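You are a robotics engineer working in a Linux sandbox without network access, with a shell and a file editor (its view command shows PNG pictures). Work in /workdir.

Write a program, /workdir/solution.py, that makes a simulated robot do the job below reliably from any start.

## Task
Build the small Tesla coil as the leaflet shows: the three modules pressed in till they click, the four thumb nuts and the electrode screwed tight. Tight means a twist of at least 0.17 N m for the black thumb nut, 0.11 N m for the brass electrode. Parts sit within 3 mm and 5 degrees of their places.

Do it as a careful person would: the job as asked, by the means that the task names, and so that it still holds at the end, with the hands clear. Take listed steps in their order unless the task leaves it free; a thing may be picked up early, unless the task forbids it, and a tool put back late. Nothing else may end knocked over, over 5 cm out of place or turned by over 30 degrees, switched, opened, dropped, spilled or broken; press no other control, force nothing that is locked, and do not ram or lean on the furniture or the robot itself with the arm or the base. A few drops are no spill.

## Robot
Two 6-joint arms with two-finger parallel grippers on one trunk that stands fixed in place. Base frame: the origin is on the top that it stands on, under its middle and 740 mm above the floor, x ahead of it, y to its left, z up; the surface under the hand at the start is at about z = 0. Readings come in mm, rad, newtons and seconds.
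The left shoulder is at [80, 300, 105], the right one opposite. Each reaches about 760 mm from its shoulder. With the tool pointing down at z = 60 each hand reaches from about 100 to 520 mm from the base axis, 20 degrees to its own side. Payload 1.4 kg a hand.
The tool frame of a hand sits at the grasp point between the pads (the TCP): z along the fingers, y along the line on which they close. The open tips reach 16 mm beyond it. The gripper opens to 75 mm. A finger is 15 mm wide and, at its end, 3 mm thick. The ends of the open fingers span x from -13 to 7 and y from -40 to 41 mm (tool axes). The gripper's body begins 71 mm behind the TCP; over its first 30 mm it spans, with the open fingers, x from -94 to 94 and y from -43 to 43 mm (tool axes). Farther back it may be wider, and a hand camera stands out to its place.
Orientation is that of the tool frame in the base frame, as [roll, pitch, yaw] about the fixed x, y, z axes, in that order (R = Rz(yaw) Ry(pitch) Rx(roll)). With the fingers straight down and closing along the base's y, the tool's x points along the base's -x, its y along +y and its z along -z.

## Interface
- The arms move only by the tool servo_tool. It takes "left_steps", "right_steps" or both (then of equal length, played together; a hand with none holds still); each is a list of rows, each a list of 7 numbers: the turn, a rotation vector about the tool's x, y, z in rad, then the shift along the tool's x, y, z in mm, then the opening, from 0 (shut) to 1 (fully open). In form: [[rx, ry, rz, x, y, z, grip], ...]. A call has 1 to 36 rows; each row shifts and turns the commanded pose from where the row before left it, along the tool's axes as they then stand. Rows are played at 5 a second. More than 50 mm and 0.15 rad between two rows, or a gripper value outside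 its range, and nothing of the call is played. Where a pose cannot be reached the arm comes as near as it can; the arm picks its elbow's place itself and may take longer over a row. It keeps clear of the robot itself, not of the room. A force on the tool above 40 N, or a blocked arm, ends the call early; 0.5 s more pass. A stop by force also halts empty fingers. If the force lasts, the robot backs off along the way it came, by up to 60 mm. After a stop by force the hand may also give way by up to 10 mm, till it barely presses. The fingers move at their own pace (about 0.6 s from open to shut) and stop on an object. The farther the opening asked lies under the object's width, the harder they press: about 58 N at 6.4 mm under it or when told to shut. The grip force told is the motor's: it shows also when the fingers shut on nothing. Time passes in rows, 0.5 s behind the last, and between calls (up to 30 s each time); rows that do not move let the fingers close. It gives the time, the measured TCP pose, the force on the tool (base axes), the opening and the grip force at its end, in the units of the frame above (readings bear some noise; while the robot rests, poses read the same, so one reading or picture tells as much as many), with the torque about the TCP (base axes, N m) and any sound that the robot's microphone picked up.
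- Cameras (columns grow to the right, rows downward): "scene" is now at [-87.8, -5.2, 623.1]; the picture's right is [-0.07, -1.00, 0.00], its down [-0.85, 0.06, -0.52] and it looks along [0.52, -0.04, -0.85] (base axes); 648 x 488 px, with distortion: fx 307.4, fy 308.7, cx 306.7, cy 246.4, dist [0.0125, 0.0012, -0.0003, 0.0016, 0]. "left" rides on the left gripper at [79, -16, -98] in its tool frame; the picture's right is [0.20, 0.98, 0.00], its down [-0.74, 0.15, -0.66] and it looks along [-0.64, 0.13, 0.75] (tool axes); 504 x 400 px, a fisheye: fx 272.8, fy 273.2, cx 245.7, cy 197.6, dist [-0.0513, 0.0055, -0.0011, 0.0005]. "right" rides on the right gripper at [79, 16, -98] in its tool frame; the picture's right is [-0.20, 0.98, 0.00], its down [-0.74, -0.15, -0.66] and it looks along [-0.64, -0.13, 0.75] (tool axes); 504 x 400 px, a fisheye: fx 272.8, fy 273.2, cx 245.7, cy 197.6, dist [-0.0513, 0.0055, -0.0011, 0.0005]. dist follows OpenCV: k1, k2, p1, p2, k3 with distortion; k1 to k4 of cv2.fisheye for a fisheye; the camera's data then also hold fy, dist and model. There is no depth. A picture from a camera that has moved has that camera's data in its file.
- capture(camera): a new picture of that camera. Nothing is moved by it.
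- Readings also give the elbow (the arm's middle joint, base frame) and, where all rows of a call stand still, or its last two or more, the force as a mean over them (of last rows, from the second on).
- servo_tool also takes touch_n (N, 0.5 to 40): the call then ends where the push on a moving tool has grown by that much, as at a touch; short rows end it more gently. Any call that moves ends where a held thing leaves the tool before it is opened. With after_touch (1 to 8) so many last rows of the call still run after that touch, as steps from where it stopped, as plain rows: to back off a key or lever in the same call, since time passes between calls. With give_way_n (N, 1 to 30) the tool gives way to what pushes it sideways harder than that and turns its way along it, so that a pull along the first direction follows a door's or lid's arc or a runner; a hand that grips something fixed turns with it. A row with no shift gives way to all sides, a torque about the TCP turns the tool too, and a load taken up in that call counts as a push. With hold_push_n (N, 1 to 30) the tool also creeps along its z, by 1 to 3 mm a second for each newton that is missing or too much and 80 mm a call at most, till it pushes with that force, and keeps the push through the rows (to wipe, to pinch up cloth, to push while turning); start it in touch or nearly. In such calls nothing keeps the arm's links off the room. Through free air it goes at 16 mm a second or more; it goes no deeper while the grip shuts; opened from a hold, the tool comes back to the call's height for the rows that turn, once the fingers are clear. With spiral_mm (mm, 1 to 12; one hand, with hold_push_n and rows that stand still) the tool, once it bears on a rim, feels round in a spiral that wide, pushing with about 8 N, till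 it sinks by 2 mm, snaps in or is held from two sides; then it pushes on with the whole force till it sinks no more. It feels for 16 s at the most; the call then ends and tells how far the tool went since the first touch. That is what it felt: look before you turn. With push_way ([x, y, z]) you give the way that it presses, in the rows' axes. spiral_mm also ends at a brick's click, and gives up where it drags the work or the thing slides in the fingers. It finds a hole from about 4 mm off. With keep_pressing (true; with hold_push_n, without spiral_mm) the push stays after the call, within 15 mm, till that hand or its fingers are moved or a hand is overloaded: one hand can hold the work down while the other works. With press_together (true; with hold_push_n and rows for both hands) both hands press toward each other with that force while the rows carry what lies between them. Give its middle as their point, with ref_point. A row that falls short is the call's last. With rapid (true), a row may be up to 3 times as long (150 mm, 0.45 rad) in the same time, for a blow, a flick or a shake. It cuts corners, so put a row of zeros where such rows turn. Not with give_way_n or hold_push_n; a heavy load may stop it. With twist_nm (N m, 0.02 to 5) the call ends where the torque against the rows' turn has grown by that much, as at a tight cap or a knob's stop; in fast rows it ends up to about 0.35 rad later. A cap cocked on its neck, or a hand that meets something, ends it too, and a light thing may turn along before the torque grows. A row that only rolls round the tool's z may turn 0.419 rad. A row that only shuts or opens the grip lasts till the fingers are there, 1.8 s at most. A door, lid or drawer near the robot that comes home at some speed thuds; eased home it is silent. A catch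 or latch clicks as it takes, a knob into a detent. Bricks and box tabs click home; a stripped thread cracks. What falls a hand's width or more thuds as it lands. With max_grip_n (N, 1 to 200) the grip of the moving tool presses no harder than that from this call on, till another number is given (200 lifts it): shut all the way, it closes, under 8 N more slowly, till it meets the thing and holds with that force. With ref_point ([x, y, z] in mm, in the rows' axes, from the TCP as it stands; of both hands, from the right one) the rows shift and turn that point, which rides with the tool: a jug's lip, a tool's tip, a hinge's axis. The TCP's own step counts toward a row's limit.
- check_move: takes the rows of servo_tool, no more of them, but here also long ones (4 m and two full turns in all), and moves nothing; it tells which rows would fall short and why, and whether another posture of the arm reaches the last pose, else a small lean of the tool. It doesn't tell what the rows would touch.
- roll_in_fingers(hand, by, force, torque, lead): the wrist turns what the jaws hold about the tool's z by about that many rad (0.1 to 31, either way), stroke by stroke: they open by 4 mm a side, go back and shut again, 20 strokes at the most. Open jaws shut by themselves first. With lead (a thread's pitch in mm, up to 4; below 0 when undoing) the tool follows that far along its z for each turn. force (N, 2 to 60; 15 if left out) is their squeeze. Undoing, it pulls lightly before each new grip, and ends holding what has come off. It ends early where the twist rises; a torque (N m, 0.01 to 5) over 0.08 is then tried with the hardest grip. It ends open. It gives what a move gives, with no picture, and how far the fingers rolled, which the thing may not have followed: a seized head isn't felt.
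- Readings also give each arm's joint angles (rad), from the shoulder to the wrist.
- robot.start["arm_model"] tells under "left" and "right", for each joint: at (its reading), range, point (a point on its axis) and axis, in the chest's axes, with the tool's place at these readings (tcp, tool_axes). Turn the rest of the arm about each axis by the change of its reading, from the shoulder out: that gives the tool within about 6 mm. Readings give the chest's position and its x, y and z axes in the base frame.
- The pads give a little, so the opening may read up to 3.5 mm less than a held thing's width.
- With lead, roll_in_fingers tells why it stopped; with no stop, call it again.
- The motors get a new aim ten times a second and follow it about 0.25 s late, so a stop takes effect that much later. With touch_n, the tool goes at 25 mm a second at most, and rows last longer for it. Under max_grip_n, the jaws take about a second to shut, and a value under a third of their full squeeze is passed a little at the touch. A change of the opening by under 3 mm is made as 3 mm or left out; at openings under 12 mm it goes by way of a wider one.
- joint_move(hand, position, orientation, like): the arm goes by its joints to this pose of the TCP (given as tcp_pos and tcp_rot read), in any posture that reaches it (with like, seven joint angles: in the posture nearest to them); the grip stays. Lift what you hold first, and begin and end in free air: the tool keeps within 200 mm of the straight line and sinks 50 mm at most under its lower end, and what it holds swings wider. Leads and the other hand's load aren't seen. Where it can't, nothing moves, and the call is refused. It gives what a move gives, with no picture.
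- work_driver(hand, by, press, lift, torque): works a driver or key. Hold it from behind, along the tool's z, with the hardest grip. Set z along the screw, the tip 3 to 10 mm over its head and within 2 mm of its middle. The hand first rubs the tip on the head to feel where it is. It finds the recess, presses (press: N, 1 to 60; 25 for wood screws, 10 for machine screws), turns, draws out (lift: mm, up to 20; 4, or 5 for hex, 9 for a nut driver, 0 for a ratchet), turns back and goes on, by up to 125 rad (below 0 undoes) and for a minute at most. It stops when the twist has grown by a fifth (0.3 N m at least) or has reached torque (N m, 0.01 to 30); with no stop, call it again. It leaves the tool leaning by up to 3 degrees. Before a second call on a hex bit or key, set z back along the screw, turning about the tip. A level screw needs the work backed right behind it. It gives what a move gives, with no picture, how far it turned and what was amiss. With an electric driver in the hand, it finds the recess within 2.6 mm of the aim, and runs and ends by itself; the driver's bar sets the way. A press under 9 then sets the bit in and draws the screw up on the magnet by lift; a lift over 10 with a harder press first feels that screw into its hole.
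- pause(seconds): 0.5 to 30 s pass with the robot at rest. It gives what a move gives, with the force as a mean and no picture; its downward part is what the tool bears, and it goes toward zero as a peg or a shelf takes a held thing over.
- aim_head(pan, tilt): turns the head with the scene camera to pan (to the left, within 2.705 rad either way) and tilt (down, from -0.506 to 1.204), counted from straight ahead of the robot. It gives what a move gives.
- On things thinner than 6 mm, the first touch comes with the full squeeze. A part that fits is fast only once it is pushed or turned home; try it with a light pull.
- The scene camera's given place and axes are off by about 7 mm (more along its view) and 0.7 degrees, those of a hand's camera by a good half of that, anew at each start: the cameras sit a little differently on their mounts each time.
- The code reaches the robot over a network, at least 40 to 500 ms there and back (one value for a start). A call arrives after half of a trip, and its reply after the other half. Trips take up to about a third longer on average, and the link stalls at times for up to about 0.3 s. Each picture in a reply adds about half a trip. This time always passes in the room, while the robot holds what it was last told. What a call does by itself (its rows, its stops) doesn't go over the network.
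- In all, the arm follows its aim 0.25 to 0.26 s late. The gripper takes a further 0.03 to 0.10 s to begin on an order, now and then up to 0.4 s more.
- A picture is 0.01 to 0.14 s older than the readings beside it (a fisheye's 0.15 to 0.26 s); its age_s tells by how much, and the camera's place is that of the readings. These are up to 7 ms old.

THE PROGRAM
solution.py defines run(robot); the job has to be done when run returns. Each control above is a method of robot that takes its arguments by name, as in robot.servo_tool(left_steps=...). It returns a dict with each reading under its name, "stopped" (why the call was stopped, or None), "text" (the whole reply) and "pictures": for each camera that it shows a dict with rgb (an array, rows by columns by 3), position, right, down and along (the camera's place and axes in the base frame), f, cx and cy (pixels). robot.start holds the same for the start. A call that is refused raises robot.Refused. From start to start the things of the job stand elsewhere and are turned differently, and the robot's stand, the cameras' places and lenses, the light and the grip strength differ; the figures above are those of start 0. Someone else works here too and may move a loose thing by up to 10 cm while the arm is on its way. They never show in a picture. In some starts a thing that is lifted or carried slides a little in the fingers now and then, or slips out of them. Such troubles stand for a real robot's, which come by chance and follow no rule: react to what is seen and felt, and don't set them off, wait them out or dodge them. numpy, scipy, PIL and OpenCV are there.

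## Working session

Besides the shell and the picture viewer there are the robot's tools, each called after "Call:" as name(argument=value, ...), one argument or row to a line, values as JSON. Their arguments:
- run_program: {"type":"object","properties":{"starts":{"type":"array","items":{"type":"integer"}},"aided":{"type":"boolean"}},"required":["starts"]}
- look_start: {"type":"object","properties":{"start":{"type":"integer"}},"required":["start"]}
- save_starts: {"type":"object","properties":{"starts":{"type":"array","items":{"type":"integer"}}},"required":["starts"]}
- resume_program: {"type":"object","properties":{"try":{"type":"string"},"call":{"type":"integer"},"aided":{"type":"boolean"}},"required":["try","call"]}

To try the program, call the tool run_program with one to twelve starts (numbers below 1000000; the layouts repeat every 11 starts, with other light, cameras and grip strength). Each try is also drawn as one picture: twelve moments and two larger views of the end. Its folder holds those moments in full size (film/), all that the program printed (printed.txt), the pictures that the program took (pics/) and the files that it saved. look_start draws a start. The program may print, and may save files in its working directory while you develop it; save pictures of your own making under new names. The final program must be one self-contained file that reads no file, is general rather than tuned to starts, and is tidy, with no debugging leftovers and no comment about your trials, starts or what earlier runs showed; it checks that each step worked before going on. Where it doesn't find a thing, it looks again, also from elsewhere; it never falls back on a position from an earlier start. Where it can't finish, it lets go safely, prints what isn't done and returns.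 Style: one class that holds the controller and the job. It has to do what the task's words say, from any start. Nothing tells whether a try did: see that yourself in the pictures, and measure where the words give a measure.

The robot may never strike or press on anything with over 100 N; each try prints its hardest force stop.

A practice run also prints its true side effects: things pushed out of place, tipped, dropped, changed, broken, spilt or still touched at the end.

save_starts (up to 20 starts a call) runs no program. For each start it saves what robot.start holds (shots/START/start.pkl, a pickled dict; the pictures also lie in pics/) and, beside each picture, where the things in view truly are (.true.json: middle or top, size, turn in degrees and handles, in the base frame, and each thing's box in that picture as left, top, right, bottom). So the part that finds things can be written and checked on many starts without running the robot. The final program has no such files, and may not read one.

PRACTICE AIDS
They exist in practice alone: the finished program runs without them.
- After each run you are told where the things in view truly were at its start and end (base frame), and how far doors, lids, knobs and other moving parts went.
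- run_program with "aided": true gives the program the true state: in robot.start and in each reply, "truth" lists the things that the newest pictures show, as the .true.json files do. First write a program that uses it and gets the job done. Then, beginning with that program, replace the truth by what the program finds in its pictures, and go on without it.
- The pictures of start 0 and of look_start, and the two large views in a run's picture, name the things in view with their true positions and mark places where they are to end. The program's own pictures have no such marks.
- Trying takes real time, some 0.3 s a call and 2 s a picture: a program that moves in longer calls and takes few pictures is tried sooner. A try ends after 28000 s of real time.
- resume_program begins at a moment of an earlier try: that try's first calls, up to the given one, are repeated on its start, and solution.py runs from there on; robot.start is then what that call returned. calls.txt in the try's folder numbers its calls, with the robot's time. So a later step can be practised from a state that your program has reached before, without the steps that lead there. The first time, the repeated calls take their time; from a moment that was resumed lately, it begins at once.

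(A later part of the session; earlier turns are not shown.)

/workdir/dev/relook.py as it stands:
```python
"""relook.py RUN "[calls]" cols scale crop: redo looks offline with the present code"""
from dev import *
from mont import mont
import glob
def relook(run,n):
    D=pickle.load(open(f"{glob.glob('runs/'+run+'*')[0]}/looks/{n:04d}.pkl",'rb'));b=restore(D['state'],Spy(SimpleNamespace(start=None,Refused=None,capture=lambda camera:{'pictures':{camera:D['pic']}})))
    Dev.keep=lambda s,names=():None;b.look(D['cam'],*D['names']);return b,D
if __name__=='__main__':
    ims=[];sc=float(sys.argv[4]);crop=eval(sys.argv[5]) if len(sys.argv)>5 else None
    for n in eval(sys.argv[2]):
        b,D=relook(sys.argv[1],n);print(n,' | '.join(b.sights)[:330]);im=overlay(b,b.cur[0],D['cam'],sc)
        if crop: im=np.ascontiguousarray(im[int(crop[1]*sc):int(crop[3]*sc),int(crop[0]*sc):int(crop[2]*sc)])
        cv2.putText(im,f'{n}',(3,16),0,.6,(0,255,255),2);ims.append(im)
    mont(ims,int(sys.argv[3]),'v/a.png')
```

```bash
cd /workdir; cat dev/src/e_job.py
```

```text
    # ------------------------------------------------------------ finding the kit

    def raise_hands(self):
        """Lifts both hands from where they start to where they hide little."""
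        rows = {}
        for hand in HANDS:
            start = self.reading(hand)
            up = flat(*start[:3, 3] + (0, 0, 70)) @ tool_turn(0, 0.35)
            way = [raised(start, 15), up, self.rest_pose(hand, (280, 300, 300, 0, 0.8)), self.rest_pose(hand)]
            rows[hand + "_steps"] = self.rows(hand, way, 35.0)
        longest = max(map(len, rows.values()))
        self.command("servo_tool", **{key: steps + [[0.0] * 6 + [1.0]] * (longest - len(steps)) for key, steps in rows.items()})

    def missing(self):
        return [name for name in NAMES if self.things[name].lost]

    def enter(self, name, seat, spin=0.0):
        """Enters a thing as resting on a seat."""
        self.add(name, seat.kind, seat.parent, seat.local @ flat(0, 0, seat.thread, spin), (0.3, 0.3, 1.5, 0.004, 0.004, 0.004))
        self.things[name].step, self.things[name].done = seat.step, not seat.twist

    def search_seat(self, view, camera, name, seat):
        """Looks whether a lost thing rests on a seat. A module that has not clicked there counts as loose."""
        if all(np.linalg.norm(self.offset(other, seat)) > 9 for other in self.parts(seat.kind)):
            before = self.things[name]
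            self.enter(name, seat._replace(step=before.step) if seat.kind in SOCKETS else seat)
            self.loosen(name, (0, 0, seat.thread, 0, 0, 0))
            fit = self.fit(view, camera, name)
            if not (fit and fit.good and fit.match > 0.33):
                self.things[name] = before

    def search_missing(self, view, camera):
        """Seeks in a picture all that has no known place: on the seat that is next, on the rack and on the table."""
        if "leaflet" in self.missing() and camera == "scene":
            self.search_leaflet(view)
        for seat in self.to_do()[:1] + STORE:
            name = next((name for name in self.missing() if kind_of(name) == seat.kind), None)
            if name and seat.parent in self.parts():
                self.search_seat(view, camera, name, seat)
        for kinds in (("base", "deck", "rack"), ("toroid", "secondary", "primary"), (*SOCKETS, "insulator", "electrode", "collar", "nut")):
            names = [name for name in self.missing() if kind_of(name) in kinds]
            if names:
                self.search(view, camera, names)

    def survey(self):
        """Finds what is missing: with the head's camera, the hands moved out of its way, then with the hands' own.

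        A hand's first looks at the kit also tell how far off its readings are.
        """
        for place in RESTS:
            if self.missing():
                for hand in HANDS:
                    self.park(hand, place)
                self.search_missing(self.capture("scene"), "scene")
        for (hand, arm), outlook in product(self.arms.items(), OUTLOOKS):
            if not arm.held and (arm.outlooks < 2 or set(self.missing()) - {"leaflet"}):
                self.attempt(self.look_out, hand, *outlook)

    def look_out(self, hand, swing, roll):
        """Looks over the table with a hand's camera, from as low as is safe."""
        arm, side = self.arms[hand], 1 if hand == "left" else -1
        self.park(HANDS[hand == "left"])
        for (height, lean), out in product(((150, 0), (195, 0.2), (240, 0.4))[2 * ("secondary" in self.missing()):], (240, 200, 280)):
            pose = flat(*arm.foot[:2], height, side * swing) @ flat(out, 0) @ tool_turn(0, lean) @ flat(0, 0, 0, -side * roll)
            angles = self.angles(hand, pose)
            if joint_room(arm, angles) > 0.04 and self.clearance(hand, angles, self.obstacles(hand), arm.opening)[0] > 35:
                self.travel(hand, pose)
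                view, arm.outlooks = self.capture(hand), arm.outlooks + 1
                self.study(view, hand)
                return self.search_missing(view, hand)

    def viewpoints(self, spot, distance):
        """A hand and two poses, well apart, from which its camera sees a spot."""
        options = []
        for hand, lean, yaw in product(HANDS, (0, 0.35, 0.7), np.arange(0, 6.28, np.pi / 6)):
            pose = frame(spot) @ tool_turn(yaw, lean) @ flat(0, 0, -distance)
            room = joint_room(self.arms[hand], self.angles(hand, pose))
            if room > 0.04:
                options.append((lean + 0.1 / room, hand, pose, carry(pose, self.things[hand + " camera"].local[:3, 3])))
        things, chosen = [(self.body(name), self.pose(name)) for name in self.parts()], []
        for _, hand, pose, eye in sorted(options, key=lambda option: option[0]):
            if chosen and (hand != chosen[0][0] or np.linalg.norm(eye - chosen[0][2]) < 100):
                continue
            if cast(things, eye, unit(spot - eye)[None])[0][0] > np.linalg.norm(spot - eye) - 10 and min(self.clearance(
                    hand, self.angles(hand, pose), self.obstacles(hand, parked=True), FULL_OPENING)) > 15:
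                chosen.append((hand, pose, eye))
        return [choice[:2] for choice in chosen[:2]]

    def check_table(self):
        """Looks whether the things on the table still stand where they stood, and enters anew those that are elsewhere."""
        view = self.capture("scene")
        for name in self.parts():
            thing = self.things[name]
            fit = thing.parent is None and name != "leaflet" and self.fit(view, "scene", name)
            if fit and not fit.good and fit.fill < 0.5:
                thing.lost = True
                self.search(view, "scene", [name])
                thing.lost = False

    def confirm(self, hand, name, *others):
        """Looks at a thing. If it is not where it was, it counts as lost; so does its whole pile, if none of that is seen."""
        seen = self.look(hand, name, *others)
        firm = any(seen[other] for other in seen if self.bottom(other) == self.bottom(name))
        if seen[name] is False and not (firm and name == self.bottom(name)):
            self.things[name if firm else self.bottom(name)].lost = True
            raise RuntimeError(f"the {name} is not where it was")

    def doubt(self, name, distance):
        """Allows for a thing having been pushed over the table."""
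        name = self.bottom(name)
        turn = distance / (30 + self.body(name).reach) if self.has_heading(name) else 0
        self.loosen(name, (distance, distance, 0, 0, 0, turn))

    # ------------------------------------------------------------ choosing hands and grips

    def holds(self, hand, grip, poses, rise):
        """Those of a thing's poses at which a hand's joints allow this grip, as (cost, pose), cheapest first."""
        arm, found = self.arms[hand], []
        for pose in poses:
            tool = pose @ grip.tool
            if tool[2, 2] < -0.4 and joint_room(arm, arm_angles(arm, tool)) > -0.1:
                low, high = (self.angles(hand, raised(tool, height)) for height in (0, rise))
                room = min(joint_room(arm, low), joint_room(arm, high))
                if room > 0.03 and all(other != hand or np.abs(low - angles).max() > 0.15 for other, angles in self.barred):
                    found.append((0.03 / room + 0.15 * abs(low[5]) + 0.5 * abs(low[4]), pose))
        return sorted(found, key=lambda hold: hold[0])

    def best_hold(self, hand, name, grip, holds, rise):
        """The cheapest of the holds that leaves room for the hand on its way down."""
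        obstacles, best = self.obstacles(hand, name, parked=True), (np.inf, None)
        for cost, pose in holds:
            if cost >= best[0]:
                break
            rooms = np.full(2, np.inf)
            for height in (0, rise / 2, rise):
                if rooms[0] > 1:
                    angles = self.angles(hand, raised(pose @ grip.tool, height))
                    rooms = np.minimum(rooms, self.clearance(hand, angles, obstacles, grip.width + 16))
            cost += 3 / rooms[0] + max(20 - rooms[1], 0) / 5 if rooms[0] > 1 else np.inf
            if cost < best[0]:
                best = (cost, pose)
        return best

    def plan(self, name, source, goal, entry):
        """The best hand and grip to take a thing from one pose to another, or None."""
        spec = KINDS[kind_of(name)]
        rises = (spec.rise, max(spec.rise, entry + HOVER))
        options, best = [], None
        for hand, grip in product(HANDS, grips(kind_of(name))):
            takes = self.holds(hand, grip, alike(name, source), rises[0])
            puts = self.holds(hand, grip, alike(name, goal), rises[1]) if takes else []
            if puts:
                options.append((grip.cost + takes[0][0] + puts[0][0], hand, grip, takes, puts))
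        for least, hand, grip, takes, puts in sorted(options, key=lambda option: option[0]):
            if best and least >= best.cost:
                break
            put = self.best_hold(hand, name, grip, puts, rises[1])
            take = self.best_hold(hand, name, grip, takes, rises[0]) if put[0] < np.inf else put
            if grip.cost + take[0] + put[0] < (best.cost if best else np.inf):
                best = SimpleNamespace(cost=grip.cost + take[0] + put[0], name=name, hand=hand, grip=grip, take=take[1],
                                       put=put[1], rise=rises[0])
        return best

    def free_places(self, name, yaw):
        """Places on the table where there is room to set a thing down, as (room, pose)."""
        others = [(self.body(other), self.pose(other)) for other in self.parts() if other != name]
        others += [self.arm_bodies(hand)[0] for hand in HANDS]
        poses = [flat(x, y, 0, yaw) for x, y in product(range(140, 440, 30), range(-360, 361, 30))]
        rooms = [min(distance_between(self.body(name), pose, *other, 60) for other in others) for pose in poses]
        return [(room, pose) for room, pose in zip(rooms, poses) if room > 20]

    def stopover(self, name, seat):
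        """A place on the table from which a thing can be taken to its seat, and the plan to get it there."""
        goal, source = self.seat_pose(seat), self.pose(name)

        def awkward(place):
            room, pose = place
            reaches = [[np.linalg.norm(at[:2, 3] - self.arms[hand].foot[:2]) for at in (source, goal, pose)] for hand in HANDS]
            strain = sum(max(abs(min(reaches, key=lambda reach: reach[end])[2] - 270), 80) for end in (0, 1))
            return strain + 2000 / room + np.linalg.norm(pose[:3, 3] - source[:3, 3]) / 10

        best = (np.inf, None, None)
        for tried, (_, pose) in enumerate(sorted(self.free_places(name, yaw_of(goal)), key=awkward)[:30]):
            first = self.plan(name, source, pose, 0)
            second = first and self.plan(name, pose, goal, seat.entry)
            if second and first.cost + second.cost < best[0]:
                best = (first.cost + second.cost, Seat(seat.kind, None, pose, 0), first)
            if best[0] < 3 + tried / 2:
                break
        return best[1:]

    # ------------------------------------------------------------ taking and placing

    def take(self, plan):
        """Goes to a thing, looking on the way down, grips it and lifts it."""
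        name, hand, grip, arm = plan.name, plan.hand, plan.grip, self.arms[plan.hand]

        def aim(height):
            return raised(spun_like(name, self.pose(name), plan.take) @ grip.tool, height)

        self.park(HANDS[hand == "left"])
        arm.opening = grip.opening
        self.travel(hand, aim(plan.rise))
        for height, tolerance, doubt in ((plan.rise - HOVER + 8, 2.5, 3.0), (0, 1.8, 1.0), (0, 1.2, 0.5)):
            self.doubt(name, doubt)
            self.confirm(hand, name)
            self.settle(hand, aim(height), tolerance, touch_n=15)
        thing = self.things[name]
        thing.local = thing.local @ inverse(self.pose(name)) @ spun_like(name, self.pose(name), plan.take)
        self.follow(hand, [], opening=0, max_grip_n=200)
        thing.lost = self.readings[hand + "_width"] < grip.width / 2
        self.check_grip(hand, name, grip.width)
        arm.held = name
        self.hand_over(name, hand)
        self.centre_in_fingers(name, grip)
        self.glide(hand, raised(self.pose(hand), plan.rise))

    def centre_in_fingers(self, name, grip):
        """The pads have pushed a thing to their middle and turned it parallel to them."""
        thing = self.things[name]
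        step = gap(inverse(grip.tool), thing.local)
        thing.local = nudge(thing.local, step * (0, 0, 0, 1, 0, 1), np.zeros(3))
        thing.local[1, 3] = inverse(grip.tool)[1, 3]
        self.loosen(name, (0.4, 0.6, 0.4, 0.005, 0.01, 0.005))

    def seat_pose(self, seat):
        return self.pose(seat.parent) @ seat.local

    def offset(self, name, seat):
        """Where a thing's foot is from its seat, in the seat's axes."""
        return (inverse(self.seat_pose(seat)) @ self.pose(name))[:3, 3]

    def over_seat(self, name, seat, model, height):
        """The tool's pose that holds a thing so far over the mouth of its seat."""
        pose = spun_like(name, self.seat_pose(seat), model)
        return pose @ flat(0, 0, seat.entry + height) @ inverse(self.things[name].local)

    def line_up(self, hand, seat, model):
        """Brings the held thing by sight from over its seat to just short of it."""
        name = self.arms[hand].held
        for height, tolerance, doubt in ((8, 2.0, 1.0), (3, 1.0, 0.3), (3, 0.9, 0.2)):
            self.loosen(name, doubt * np.array((1, 0.3, 1, 0.003, 0.02, 0.003)))
            if seat.parent:
                self.doubt(seat.parent, doubt)
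                self.confirm(hand, seat.parent, name)
            else:
                self.look(hand, name)
            self.settle(hand, self.over_seat(name, seat, model, height), tolerance)

    def press(self, hand, force, rows=3, **options):
        """Pushes straight down with a force."""
        way = [float(v) for v in -self.pose(hand)[2, :3]]
        still = [[0.0] * 6 + [self.arms[hand].opening / FULL_OPENING]] * rows
        return self.command("servo_tool", **{hand + "_steps": still}, hold_push_n=force, push_way=way, **options)

    def ease(self, hand):
        """Takes the strain out of an arm that bears on something: a stop at a touch sets its aim to where it is."""
        self.glide(hand, raised(self.pose(hand), -3), 1.0, touch_n=0.5)

    def lower(self, hand, seat):
        """Lowers the held thing onto its seat, feeling round where it lands on the rim. Tells whether it got there."""
        name, clicks = self.arms[hand].held, seat.kind in SOCKETS

        def height():
            return self.offset(name, seat)[2] - seat.thread

        for _ in range(3):
            before = height()
            self.press(hand, 3, min(int(before / 3) + 4, 36))
            if height() > before - 3 or height() < 3.5:
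                break
        heard = ""
        if seat.parent and height() > 4:
            reply = self.press(hand, 28 if clicks else 10, spiral_mm=3)
            heard = reply.get("heard") or ""
            if not reply["stopped"]:
                self.ease(hand)
        if clicks and "snap" not in heard and height() < 4.5:
            heard = self.press(hand, 30, 10).get("heard") or ""
            self.press(hand, 1, 5)
        return "snap" in heard if clicks else height() < 4

    def let_go(self, hand, seat):
        """Leaves the held thing on its seat, lifts the hand and looks whether the thing stays."""
        name, self.arms[hand].held = self.arms[hand].held, None
        if seat.parent:
            self.enter(name, seat, yaw_of(spun_like(name, np.eye(4), inverse(self.seat_pose(seat)) @ self.pose(name))))
        else:
            pose = self.pose(name)
            self.add(name, seat.kind, None, flat(*pose[:2, 3], 0, yaw_of(pose)), (2, 2, 0.1, 0.001, 0.001, 0.03))
        rise = max(KINDS[seat.kind].rise, seat.entry - seat.thread - KINDS[seat.kind].tips + HOVER)
        self.glide(hand, raised(self.pose(hand), rise), opening=self.readings[hand + "_width"] + 15)
        self.confirm(hand, name)
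        if seat.parent and self.offset(name, seat)[2] > seat.thread + 3.5:
            self.things[name].step = None
            raise RuntimeError(f"the {name} is not all the way down")

    def place(self, hand, seat, model):
        """Carries the held thing to a seat or a place on the table, where it is to stand like the model."""
        name = self.arms[hand].held
        self.travel(hand, self.over_seat(name, seat, model, HOVER))
        for _ in range(3):
            self.line_up(hand, seat, model)
            if self.lower(hand, seat):
                return self.let_go(hand, seat)
            self.glide(hand, self.over_seat(name, seat, model, 15))
        raise RuntimeError(f"the {name} does not go in")

    def put_down(self, hand):
        """Sets what a hand holds on a free place of the table."""
        name, foot = self.arms[hand].held, self.arms[hand].foot
        grip = Grip(inverse(self.things[name].local), self.readings[hand + "_width"], 0, 0)
        places = self.free_places(name, yaw_of(self.pose(name)))
        self.park(HANDS[hand == "left"])
        for _, pose in sorted(places, key=lambda place: abs(np.linalg.norm(place[1][:2, 3] - foot[:2]) - 270) + 4000 / place[0]):
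            cost, model = self.best_hold(hand, name, grip, self.holds(hand, grip, alike(name, pose), HOVER), HOVER)
            if cost < 4:
                return self.place(hand, Seat(kind_of(name), None, pose, 0), model)
        raise RuntimeError(f"there is no place to set the {name} down")

    def on_seat(self, seat):
        """The thing that has been put on a seat, or None."""
        return next((name for name in self.parts(seat.kind) if self.things[name].step == seat.step), None)

    def fill(self, seat):
        """Puts a thing on a seat, by way of the table where no one hand can do it."""
        for _ in range(3):
            self.check_table()
            loose = [name for name in self.parts(seat.kind) if self.things[name].step is None]
            if not loose or seat.parent not in self.parts():
                raise RuntimeError(f"the {seat.parent if loose else seat.kind} is not to be seen")
            loose.sort(key=lambda name: np.linalg.norm(self.offset(name, seat)))
            plan = next(filter(None, (self.plan(name, self.pose(name), self.seat_pose(seat), seat.entry) for name in loose)), None)
            goal, plan = (seat, plan) if plan else self.stopover(loose[0], seat)
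            if not plan:
                break
            self.take(plan)
            self.place(plan.hand, goal, plan.put)
            if goal is seat:
                return
        raise RuntimeError(f"no hand can take a {seat.kind} to its place")
```

```bash
cd /workdir; cat dev/src/f_screw.py; cat dev/dev.py; cat dev/build.py; cat dev/ed.py; ls dev
```

```text
    # ------------------------------------------------------------ screwing

    def plan_steadying(self, hand, name):
        """The tool's pose in the secondary's frame from which a hand holds it under the toroid."""
        obstacles, best = self.obstacles(hand, name) + [(TABLE_TOP, np.eye(4), 0)], (np.inf, None)
        for yaw, height, lean in product(np.arange(0, 6.28, np.pi / 18), (42, 48), np.radians((84, 89))):
            tool = flat(0, 0, height) @ tool_turn(yaw, lean) @ flat(0, 0, -10)
            ends = [self.angles(hand, self.pose(name) @ tool @ flat(0, 0, -back)) for back in np.linspace(0, STAND_OFF, 4)]
            room = min(joint_room(self.arms[hand], angles) for angles in ends)
            cost = 0.1 / room + 0.3 * abs(ends[0][4])
            if room > 0.04 and cost < best[0]:
                least, own = np.min([self.clearance(hand, angles, obstacles, 60) for angles in ends], axis=0)
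                cost += 10 / least + max(20 - own, 0) / 5 if least > 1 else np.inf
                best = min(best, (cost, tool), key=lambda option: option[0])
        if best[1] is None:
            raise RuntimeError(f"the {hand} hand cannot hold the {name}")
        return best[1]

    def steady(self, hand, name):
        """Holds the secondary from the side, for it would turn with the electrode."""
        tool = self.plan_steadying(hand, name)
        self.arms[hand].opening = 60.0
        self.travel(hand, self.pose(name) @ tool @ flat(0, 0, -STAND_OFF))
        for back, tolerance in ((42, 2.5), (0, 1.8), (0, 1.2)):
            self.confirm(hand, name)
            self.settle(hand, self.pose(name) @ tool @ flat(0, 0, -back), tolerance, touch_n=15)
        self.follow(hand, [], opening=0, max_grip_n=30)
        self.check_grip(hand, name, KINDS[name].widths[0])
        self.loosen(name, (0.5, 0.5, 0.3, 0.02, 0.02, 0))

    def back_away(self, hand):
        self.glide(hand, self.pose(hand) @ flat(0, 0, -STAND_OFF), opening=60)

    def plan_strokes(self, name, seat, hands):
        """The hand, the grip and the longest run of spins through which it can turn a thing on its seat."""
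        pose, spins, options = self.seat_pose(seat), np.arange(2 * np.pi, -2 * np.pi, -np.pi / 24), []

        def longest(free):
            runs = [[k for k, _ in run] for good, run in groupby(enumerate(free), lambda entry: entry[1]) if good]
            return max(runs, key=len, default=[])

        for hand, grip in product(hands, grips(seat.kind)):
            ends = [[self.angles(hand, pose @ flat(0, 0, height, spin) @ grip.tool) for height in (0, 10)] for spin in spins[:48]] * 2
            run = longest([min(joint_room(self.arms[hand], angles) for angles in pair) > 0.06 for pair in ends])
            options.append((len(run) / (1 + grip.cost), hand, grip, run, ends))
        best = SimpleNamespace(worth=0)
        for most, hand, grip, run, ends in sorted(options, key=lambda option: -option[0]):
            if most > best.worth:
                obstacles = [(body, at, min(extra, 10)) for body, at, extra in self.obstacles(hand, name, parked=len(hands) > 1)]
                rooms = [self.clearance(hand, ends[k][0], obstacles, grip.width + 12) for k in run]
                run = [run[k] for k in longest([least > 0 and own > 15 for least, own in rooms])]
                if len(run) / (1 + grip.cost) > best.worth:
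                    best = SimpleNamespace(worth=len(run) / (1 + grip.cost), hand=hand, grip=grip, spins=spins[run])
        if best.worth < 2:
            raise RuntimeError(f"no hand can turn the {name}")
        best.back = flat(0, 0, KINDS[seat.kind].tips - self.body(name).high[2] - 18)
        best.entry = max(best.spins, key=lambda spin: min(0.3, joint_room(
            self.arms[best.hand], self.angles(best.hand, self.over_thread(name, seat, best.grip, spin) @ best.back))))
        return best

    def over_thread(self, name, seat, grip, spin):
        """The tool's pose that grips a thing on its thread, spun about that."""
        return self.seat_pose(seat) @ flat(0, 0, max(self.offset(name, seat)[2], 0), spin) @ grip.tool

    def turn_tight(self, name, seat, plan):
        """Turns a thing down its thread, stroke by stroke, till it holds against the seat's twist."""
        hand, grip, (first, last), thing = plan.hand, plan.grip, plan.spins[[0, -1]], self.things[name]

        def spin_now():
            spin = yaw_of(inverse(self.seat_pose(seat)) @ self.pose(hand) @ inverse(grip.tool))
            return (first + last) / 2 + wrap(spin - (first + last) / 2)

        def sweep(spin, stride, **options):
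            spins = np.linspace(spin_now(), spin, int(abs(spin - spin_now()) / stride) + 2)[1:]
            poses = [self.over_thread(name, seat, grip, spin) for spin in spins]
            return self.follow(hand, [self.reading_for(hand, pose) for pose in poses], 140.0, rapid=True, **options)

        snug = False
        for stroke in range(int(2 * np.pi * (seat.thread + 2) / PITCH / (first - last)) + 6):
            sweep(first, 0.4, opening=grip.width + 14)
            if stroke % 3 == 0 or snug:
                self.loosen(name, (0.1, 0.1, 0.4, 0, 0, 0))
                self.look(hand, name)
                self.settle(hand, self.over_thread(name, seat, grip, first), 1.8)
            if snug:
                reply = sweep(max(first - 0.7, last), 0.025, opening=0, max_grip_n=200, twist_nm=seat.twist)
            else:
                reply = sweep(last, 0.3, opening=0, max_grip_n=35, twist_nm=0.15 + 0.15 * seat.twist)
            self.check_grip(hand, name, grip.width)
            thing.local[2, 3] = max(thing.local[2, 3] - (first - spin_now()) * PITCH / (2 * np.pi), seat.local[2, 3])
            thing.turns += (first - spin_now()) / (2 * np.pi)
            stiff, twist = "torque" in (reply["stopped"] or ""), reply[hand + "_moment"][2]
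            down = self.offset(name, seat)[2] < seat.thread / 2 + 0.7 or thing.turns * PITCH > seat.thread / 2
            thing.done = snug and down and (stiff or twist > seat.twist + 0.05)
            if thing.done:
                break
            snug = stiff or twist > 0.14
        sweep(plan.entry, 0.4, opening=grip.width + 14)
        self.glide(hand, self.pose(hand) @ plan.back)
        if not thing.done:
            raise RuntimeError(f"the {name} does not get tight")

    def screw(self, seat):
        """Screws the thing on a seat tight."""
        name = self.on_seat(seat)
        plan = self.plan_strokes(name, seat, HANDS)
        hand, other, loose_parent = plan.hand, HANDS[plan.hand == "left"], seat.parent == "secondary"
        self.park(other)
        self.arms[hand].opening = plan.grip.width + 14
        if loose_parent:
            self.travel(hand, self.over_thread(name, seat, plan.grip, plan.entry) @ plan.back)
            self.steady(other, seat.parent)
            plan = self.plan_strokes(name, seat, [hand])
        self.travel(hand, self.over_thread(name, seat, plan.grip, plan.entry) @ plan.back)
        self.confirm(hand, name)
        self.settle(hand, self.over_thread(name, seat, plan.grip, plan.entry), 1.8, touch_n=15)
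        self.turn_tight(name, seat, plan)
        if loose_parent:
            self.back_away(other)

    # ------------------------------------------------------------ the job

    def free_hands(self):
        """Opens the fingers, unless they carry something, and draws the hands back a little."""
        for hand, arm in self.arms.items():
            pose = self.pose(hand)
            if pose[2, 3] < 300 and pose[2, 2] > -0.25 and not arm.held:
                self.back_away(hand)
            elif pose[2, 3] < 300:
                opening = None if arm.held else max(arm.opening, self.readings[hand + "_width"] + 14 * (arm.opening == 0))
                self.glide(hand, raised(pose, 25), opening=opening)

    def attempt(self, action, *arguments):
        """Runs an action, and frees the hands if it meets a setback. Tells whether it went well."""
        try:
            action(*arguments)
            return True
        except (RuntimeError, self.robot.Refused) as setback:
            self.report(f"Setback: {setback}.")
        with suppress(RuntimeError, self.robot.Refused):
            self.free_hands()
        return False

    def report(self, text):
        print(text)

    def to_do(self):
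        """The seats that are not done, in the leaflet's order."""
        return [seat for seat in SEATS if not (self.on_seat(seat) and self.things[self.on_seat(seat)].done)]

    def empty_hands(self):
        for hand, arm in self.arms.items():
            if arm.held:
                self.put_down(hand)

    def advance(self):
        """Goes on with the job from wherever it stands."""
        self.survey()
        self.empty_hands()
        while seats := self.to_do():
            (self.screw if self.on_seat(seats[0]) else self.fill)(seats[0])

    def withdraw(self):
        self.empty_hands()
        for hand in HANDS:
            self.park(hand)

    def build(self):
        self.raise_hands()
        left = []  # how many seats were not done at each setback
        while not self.attempt(self.advance):
            left.append(len(self.to_do()))
            if len(left) - left.index(min(left)) > 6:
                break
        any(self.attempt(self.withdraw) for _ in range(3))
        undone = [f"{seat.kind} not {'tight' if self.on_seat(seat) else 'in place'}" for seat in self.to_do()]
        self.report("Not done: " + ", ".join(undone) + "." if undone else "The coil is built.")


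def run(robot):
    CoilBuilder(robot).build()
"""Development wrapper: logging, overlays, checkpoints."""
import sys,os,pickle,time,copy,traceback
sys.path.insert(0,'/workdir/dev')
import coil
from coil import *
from tdet import overlay,NM
np.set_printoptions(precision=1,suppress=True,linewidth=200)
def f(v,d=1): return '['+' '.join(f'{x:.{d}f}' for x in v)+']'
def g6(s): return f(s[:3])+f(np.degrees(s[3:]))
class Cap(BaseException): pass
class Spy:
    calls,minutes=1200,80
    def __init__(s,robot,n=0): s.r=robot;s.n=n;s.start=robot.start;s.Refused=robot.Refused;s.pic=None;s.truth=None;s.t0=time.time()
    def __getattr__(s,k):
        fn=getattr(s.r,k)
        def call(**a):
            if s.n>s.calls or time.time()-s.t0>60*s.minutes: raise Cap('cap')
            s.n+=1;r=fn(**a)
            if k=='capture': s.pic=r['pictures'][a['camera']];s.truth=r.get('truth')
            return r
        return call
class Dev(CoilBuilder):
    most_setbacks=7
    def log(s,*a):
        with open('log.txt','a') as o: print(f'#{s.robot.n} t{s.readings["time_s"]:.0f}',*a,file=o)
    def command(s,control,**a):
        hs=[h for h in HANDS if h+'_steps' in a or a.get('hand')==h];before={h:s.reading(h) for h in hs}
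        try: return super().command(control,**a)
        finally:
          r=s.robot.last if hasattr(type(s.robot),'last') else s.readings
          for h in hs:
            want=before[h]
            for row in a.get(h+'_steps',[]): want=want@frame(row[3:6],row[:3])
            opts={k:v for k,v in a.items() if 'steps' not in k and k not in('push_way','hand')}
            odd=[k for k in r if not k.startswith(('left_','right_')) and k not in('text','pictures','truth','time_s','chest position','chest axes','head pan, tilt','arm_model')]
            extra={k[-22:]:(r[k][:110] if isinstance(r[k],str) else r[k]) for k in odd if not k.startswith('stopped in') and 'joints allow' not in k and r[k] is not None}
            s.log(control[:5],h[0],len(a.get(h+'_steps',[])),opts or '','d',g6(gap(s.reading(h),before[h])),'miss',f(gap(s.reading(h),want)[:3]),'F',f(r[h+'_force'],0),'M',f(r[h+'_moment'],2),'w',r[h+'_width'],'g',r[h+'_grasp_force'],extra or '')
          s.readings={k:v for k,v in s.readings.items() if k not in odd}
    def capture(s,camera):
        v=super().capture(camera);s.cur=(v,camera);s.sights=[];s.before=s.state()
        return v
    def state(s):
        d={k:v for k,v in s.__dict__.items() if k not in('robot','cur','before','sights')}
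        d['readings']={k:v for k,v in d['readings'].items() if k not in('pictures','text','truth')}
        d['arms']={h:SimpleNamespace(**{k:v for k,v in a.__dict__.items() if k not in('slope','key','pose','fingers','bulk')}) for h,a in d['arms'].items()}
        return pickle.dumps(d)
    def fit(s,view,camera,name,*a):
        t=super().fit(view,camera,name,*a)
        if t is not None: s.sights.append(f"{name[:3]}{name[-1] if name[-1].isdigit() else ''}{'~W' if a else ''}{'' if t.good else '!NO'} m{t.match:.2f} f{t.fill:.2f} n{t.count:.0f} s{t.strain:.1f} {f(t.step[:3])}{f(np.degrees(t.step[3:])) if len(s.sights)<4 else ''}")
        return t
    def keep(s,names=()):
        v,cam=s.cur;os.makedirs('looks',exist_ok=True)
        pickle.dump(dict(state=s.before,pic=s.robot.pic,cam=cam,names=names,after=s.state(),truth=s.robot.truth),open(f'looks/{s.robot.n:04d}.pkl','wb'))
        s.log('LOOK',cam,*names,':',' | '.join(s.sights))
    def study(s,view,camera,*names):
        r=super().study(view,camera,*names);s.keep(names);return r
    def check_table(s):
        super().check_table();s.sights=[x for x in s.sights if 'NO' in x];s.keep()
    def search_missing(s,view,camera):
        m=s.missing();r=super().search_missing(view,camera)
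        if m: s.sights=[];s.keep();s.log('SEARCH missing',s.missing(),'found',[(n,f(s.pose(n)[:3,3],0)) for n in m if n not in s.missing()] if len(m)<5 else '')
    def plan(s,*a,**k):
        t=time.time();p=super().plan(*a,**k)
        s.log('PLAN',a[0],p and (p.hand,f'{p.cost:.1f}','lean',round(np.degrees(np.arccos(-p.grip.tool[2,2]))),'w',p.grip.width,f(np.degrees(s.angles(p.hand,p.take@p.grip.tool)),0),f(np.degrees(s.angles(p.hand,p.put@p.grip.tool)),0)),f'{time.time()-t:.1f}s');return p
    def report(s,text):
        s.log(text);print(f'#{s.robot.n}',text)
        if text.startswith('Setback'):
            s.most_setbacks-=1
            if s.most_setbacks<0: raise Cap('setbacks')
    def lower(s,hand,seat):
        n=s.arms[hand].held;o=f(s.offset(n,seat));r=super().lower(hand,seat);s.log('LOWER',n,o,'->',f(s.offset(n,seat)),'tilt',f(np.degrees(turn_of(inverse(s.seat_pose(seat))@spun_like(n,s.pose(n),s.seat_pose(seat))))),r);return r
    def plan_strokes(s,*a):
        p=super().plan_strokes(*a);s.log('STROKES',a[0],p.hand,'lean',round(np.degrees(np.arccos(-p.grip.tool[2,2]))),f(np.degrees(p.spins[[0,-1]]),0));return p
    def done(s,what,seat):
        n=s.on_seat(seat);tr=''
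        if n and s.robot.truth: tr=sorted(truth(s,kind_of(n)),key=lambda t:np.linalg.norm(t[0][:2]-s.pose(n)[:2,3]))[:1]
        s.checkpoint(f"{what} {seat.step} {n} {f(s.offset(n,seat))} real {(time.time()-s.robot.t0)/60:.1f}min {tr}")
    def fill(s,seat): super().fill(seat);s.done('fill',seat)
    def screw(s,seat): super().screw(seat);s.done('screw',seat)
    def checkpoint(s,tag):
        open(f'ck_{s.robot.n}.pkl','wb').write(s.state());s.log('=====',tag)
    def go(s,fn=None):
        try: (fn or s.build)()
        except Cap as c: print('CAP',c);s.log('CAP',c)
        print(f'calls {s.robot.n} sim {s.readings["time_s"]:.0f}s real {(time.time()-s.robot.t0)/60:.1f}min')
def restore(data,robot=None):
    b=Dev.__new__(Dev);b.__dict__.update(pickle.loads(data));b.robot=robot;b.sights=[];b.most_setbacks=7
    b.__dict__.setdefault('barred',[]);filled=b.__dict__.pop('filled',{})
    for t in b.things.values(): t.__dict__.setdefault('step',None);t.__dict__.setdefault('done',False);t.__dict__.setdefault('turns',0.)
    for k,n in filled.items(): b.things[n].step=k;b.things[n].done=True
    for h,side in zip(HANDS,(1,-1)): b.arms[h].bulk=wrist_and_camera(side);b.arms[h].fingers=fingers(round(b.readings[h+'_width'],1));b.arms[h].__dict__.setdefault('outlooks',0)
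    return b
def begin(robot,resume=None):
    if resume is None: return Dev(Spy(robot))
    ck=f'/workdir/runs/{resume[0]}/ck_{resume[1]}.pkl'
    b=restore(open(ck,'rb').read() if os.path.exists(ck) else pickle.load(open(f'/workdir/runs/{resume[0]}/looks/{resume[1]:04d}.pkl','rb'))['after'],Spy(robot,resume[1]))
    b.readings.update({k:v for k,v in robot.start.items() if k.startswith(('left_','right_','time'))});return b

def truth(b,kind):
    return [(t['centre'],t.get('yaw'),{k:v for k,v in t.items() if k not in('name','centre','yaw','size','box')}) for t in b.robot.truth or [] if NM.get(t['name'])==kind]
def tail(n=30,w=260):
    print(''.join(l[:w].rstrip()+'\n' for l in open('log.txt').readlines()[-n:]))
import glob
open('/workdir/dev/coil.py','w').write(''.join(open(f).read() for f in sorted(glob.glob('/workdir/dev/src/*.py'))))
def sub(path,old,new):
    s=open(path).read(); assert s.count(old)==1,(path,old[:60],s.count(old)); open(path,'w').write(s.replace(old,new))
def between(path,a,b,new):
    s=open(path).read(); i=s.index(a); j=s.index(b,i) if b else len(s); open(path,'w').write(s[:i]+new+s[j:])
A,B,C,D,E,F=[f'/workdir/dev/src/{n}.py' for n in 'a_vis b_parts c_filter d_motion e_job f_screw'.split()]
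__pycache__
ba.py
build.py
cal0.py
cams3.pkl
cams3b.pkl
coil.py
dev.py
ed.py
ex.py
fing.py
geo.py
kin.py
kinfit.py
lay0.pkl
lay1.pkl
lay10.pkl
lay11.pkl
lay2.pkl
lay3.pkl
lay4.pkl
lay5.pkl
lay6.pkl
lay7.pkl
lay8.pkl
lay9.pkl
layouts.py
lg.sh
mock.py
mont.py
multi.py
par.sh
probe.pkl
relook.py
show.py
src
src_old1
src_old2
tarm.py
tbr.py
tbr2.py
tcrop.py
tdet.py
tfit.py
tj.py
tmatch.py
tnut.py
tplan.py
tre.py
trest.py
tscrew.py
tsearch.py
tsec.py
tsec2.py
tsec3.py
tself.py
tslide.py
ttime.py
ttor.py
tway.py
tway2.py
tway3.py
twhy.py
vis.py
why.py
```

```bash
cd /workdir; grep -H "slipped" runs/*/log.txt | cut -c1-200; grep -hE "DROP|CLOSE" runs/029_start*/log.txt | cut -c1-250; cat dev/tcrop.py; cat dev/multi.py; cat solution.py
```

```text
runs/020_start1/log.txt:#217 t433 Setback: the toroid slipped out of the fingers.
runs/020_start1/log.txt:#239 t474 Setback: the toroid slipped out of the fingers.
runs/028_start2/log.txt:#512 t1089 Setback: the collar slipped out of the fingers.
runs/028_start3/log.txt:#76 t163 Setback: the bridge slipped out of the fingers.
#39 t121 DROP tank [244 80 40] [([385.0, -85.0, 20.0], 45.0, {'tilt': 90, 'foot_top_z': [0.0, 40.0]})]
#41 t128 CLOSE tank
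#43 t137 CLOSE tank
#56 t177 DROP bridge [152 -21 36] [([71.0, -37.0, 15.0], -48.0, {'tilt': 90, 'foot_top_z': [0.0, 30.0]})]
#58 t185 CLOSE bridge
#60 t189 CLOSE bridge
#78 t230 DROP insulator 2 [251 163 53] [([338.0, 59.0, 8.0], 4.0, {'tilt': 90, 'foot_top_z': [-3.0, 20.0]})]
#80 t237 CLOSE insulator 2
#82 t245 CLOSE insulator 2
#95 t280 DROP electrode [394 -413 51] []
#107 t309 DROP nut 2 [152 227 30] [([239.0, 154.0, 17.0], 169.0, {'tilt': 0, 'foot_top_z': [10.0, 23.0]})]
#109 t315 CLOSE nut 2
#111 t320 CLOSE nut 2
#125 t351 DROP secondary [371 -241 88] [([373.0, -186.0, 72.0], -81.0, {'tilt': 0, 'foot_top_z': [0.0, 144.0]})]
#127 t356 CLOSE secondary
#129 t359 CLOSE secondary
#24 t65 DROP driver [333 -23 31] [([381.0, -18.0, 10.0], 10.0, {'tilt': 90, 'foot_top_z': [0.0, 20.0]})]
#26 t70 CLOSE driver
#28 t76 CLOSE driver
#43 t100 DROP tank [290 -50 38] [([316.0, 21.0, 23.0], 66.0, {'tilt': 163, 'foot_top_z': [0.0, 46.0]})]
#45 t108 CLOSE tank
#47 t115 CLOSE tank
#61 t145 DROP bridge [225 -63 35] [([333.0, -28.0, 15.0], 38.0, {'tilt': 90, 'foot_top_z': [0.0, 30.0]})]
#63 t152 CLOSE bridge
#65 t159 CLOSE bridge
#78 t193 DROP nut 1 [136 80 28] [([249.0, -57.0, 7.0], -34.0, {'tilt': 0, 'foot_top_z': [0.0, 13.0]})]
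#80 t201 CLOSE nut 1
#82 t209 CLOSE nut 1
#96 t238 DROP insulator 2 [283 60 53] [([338.0, -180.0, 24.0], -88.0, {'tilt': 83, 'foot_top_z': [9.0, 38.0]})]
#98 t245 CLOSE insulator 2
#100 t251 CLOSE insulator 2
#113 t280 DROP electrode [382 -456 50] []
#127 t310 DROP nut 2 [179 164 30] [([249.0, -57.0, 7.0], -34.0, {'tilt': 0, 'foot_top_z': [0.0, 13.0]})]
#129 t318 CLOSE nut 2
#131 t326 CLOSE nut 2
#143 t352 DROP secondary [384 -211 87] [([368.0, -225.0, 72.0], -89.0, {'tilt': 0, 'foot_top_z': [0.0, 144.0]})]
#145 t356 CLOSE secondary
#147 t359 CLOSE secondary
#25 t70 DROP driver [273 -16 31] [([230.0, -74.0, 27.0], -91.0, {'tilt': 180, 'foot_top_z': [14.0, 40.0]})]
#27 t78 CLOSE driver
#29 t87 CLOSE driver
#41 t114 DROP tank [166 -16 36] [([273.0, 4.0, 11.0], 126.0, {'tilt': 90, 'foot_top_z': [0.0, 22.0]})]
#43 t121 CLOSE tank
#45 t131 CLOSE tank
#58 t171 DROP bridge [130 -100 38] [([76.0, -9.0, 15.0], 139.0, {'tilt': 90, 'foot_top_z': [0.0, 30.0]})]
#60 t179 CLOSE bridge
#62 t183 CLOSE bridge
#75 t221 DROP nut 1 [94 150 29] []
#87 t247 DROP insulator 2 [301 73 53] [([364.0, -87.0, 8.0], -59.0, {'tilt': 90, 'foot_top_z': [-3.0, 20.0]})]
#89 t255 CLOSE insulator 2
#91 t262 CLOSE insulator 2
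#104 t292 DROP electrode [356 -531 52] []
#116 t323 DROP nut 2 [172 52 29] [([27.0, -174.0, 7.0], 173.0, {'tilt': 0, 'foot_top_z': [0.0, 13.0]})]
#118 t331 CLOSE nut 2
#130 t359 DROP secondary [405 -217 87] [([420.0, -249.0, 19.0], -97.0, {'tilt': 90, 'foot_top_z': [-1.0, 39.0]})]
#132 t363 CLOSE secondary
#134 t367 CLOSE secondary
#30 t79 DROP bridge [207 183 39] [([223.0, 140.0, 22.0], -99.0, {'tilt': 84, 'foot_top_z': [0.0, 45.0]})]
#32 t85 CLOSE bridge
#34 t92 CLOSE bridge
"""tcrop.py name size cols RUN:call..."""
from relook import *
ims=[]
for a in sys.argv[4:]:
    run,n=a.split(':');D=pickle.load(open(f"{glob.glob('runs/'+run+'*')[0]}/looks/{int(n):04d}.pkl",'rb'));b=restore(D['after']);v=make_view(D['pic']);name=sys.argv[1].replace('_',' ');S=int(sys.argv[2])
    c=project(v,carry(inverse(b.pose(D['cam']+' camera'))@b.pose(name),b.body(name).middle))
    im=cv2.getRectSubPix((255*np.clip(v.rgb/255,0,1)**.55).astype(np.uint8),(S,S),tuple(map(float,c)));ims.append(cv2.resize(im,(380,380),interpolation=cv2.INTER_CUBIC)[...,::-1].copy())
mont(ims,int(sys.argv[3]),'v/a.png')
"""multi.py cols scale crop RUN:call[:r|:a] ... (r = redo with the present code, a = no overlay)"""
from relook import *
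ims=[];sc=float(sys.argv[2]);crop=eval(sys.argv[3])
for a in sys.argv[4:]:
    run,n,*m=a.split(':');n=int(n)
    if m==['r']: b,D=relook(run,n);print(a,' | '.join(b.sights)[:250])
    else: D=pickle.load(open(f"{glob.glob('runs/'+run+'*')[0]}/looks/{n:04d}.pkl",'rb'));b=restore(D['after'])
    im=overlay(b,make_view(D['pic']),D['cam'],sc,['none'] if m==['a'] else None)
    if crop: im=np.ascontiguousarray(im[int(crop[1]*sc):int(crop[3]*sc),int(crop[0]*sc):int(crop[2]*sc)])
    cv2.putText(im,a,(3,16),0,.6,(0,255,255),2);ims.append(im)
mont(ims,int(sys.argv[1]),'v/a.png')
import sys; sys.path.insert(0,'/workdir/dev')
from dev import *
def run(robot):
    b=begin(robot);rng=np.random.default_rng(int(abs(robot.start['left_tcp_pos'][2])*100))
    def drop(name,seat):
        plan=b.plan(name,b.pose(name),b.seat_pose(seat),seat.entry) or b.stopover(name,seat)[1]
        b.take(plan);h=plan.hand
        way=b.find_way(h,b.angles(h),b.angles(h,b.over_seat(name,seat,plan.put,HOVER)),24) or b.find_way(h,b.angles(h),b.angles(h,b.over_seat(name,seat,plan.put,HOVER)),11)
        rows=b.rows(h,way,35.)[:36];k=max(1,int(len(rows)*rng.uniform(.25,.7)))
        rows=rows[:k+4]
        for r in rows[k:]: r[6]=min(1,(b.readings[h+'_width']+14)/75)
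        b.arms[h].opening=75*rows[-1][6];b.arms[h].held=None;b.hand_over(name,None);b.things[name].lost=True;before=b.pose(name)[:3,3]
        b.command('servo_tool',**{h+'_steps':rows})
        b.free_hands();b.arms[h].opening=75.
        for h in HANDS: b.park(h)
        v=b.capture('scene');b.keep([name])
        known=[b.pose(n)[:2,3] for n in b.parts(kind_of(name))]
        T=[t for t in truth(b,kind_of(name)) if all(np.linalg.norm(k-t[0][:2])>14 for k in known)]
        b.log('DROP',name,f(before,0),T);print('DROP',name,f(before,0),[(t[0],t[2].get('tilt')) for t in T])
        if T:
            spot=np.array(T[0][0]);V=b.viewpoints(spot,50+b.body(name).reach)
            for h,pose in V:
                b.park(HANDS[h=='left']);b.travel(h,pose);v=b.capture(h);b.study(v,h);b.keep([name]);b.log('CLOSE',name)
    def job():
        b.raise_hands();b.survey()
        for name,k in [('driver',0),('tank',1),('bridge',2),('nut 1',8),('insulator 2',3),('electrode',16),('nut 2',9),('secondary',13)][int(rng.integers(2)):]:
            seat=SEATS[k] if k<12 else SEATS[3]._replace(kind=kind_of(name),entry=90)
            b.attempt(drop,name,seat)
    b.go(job)
```

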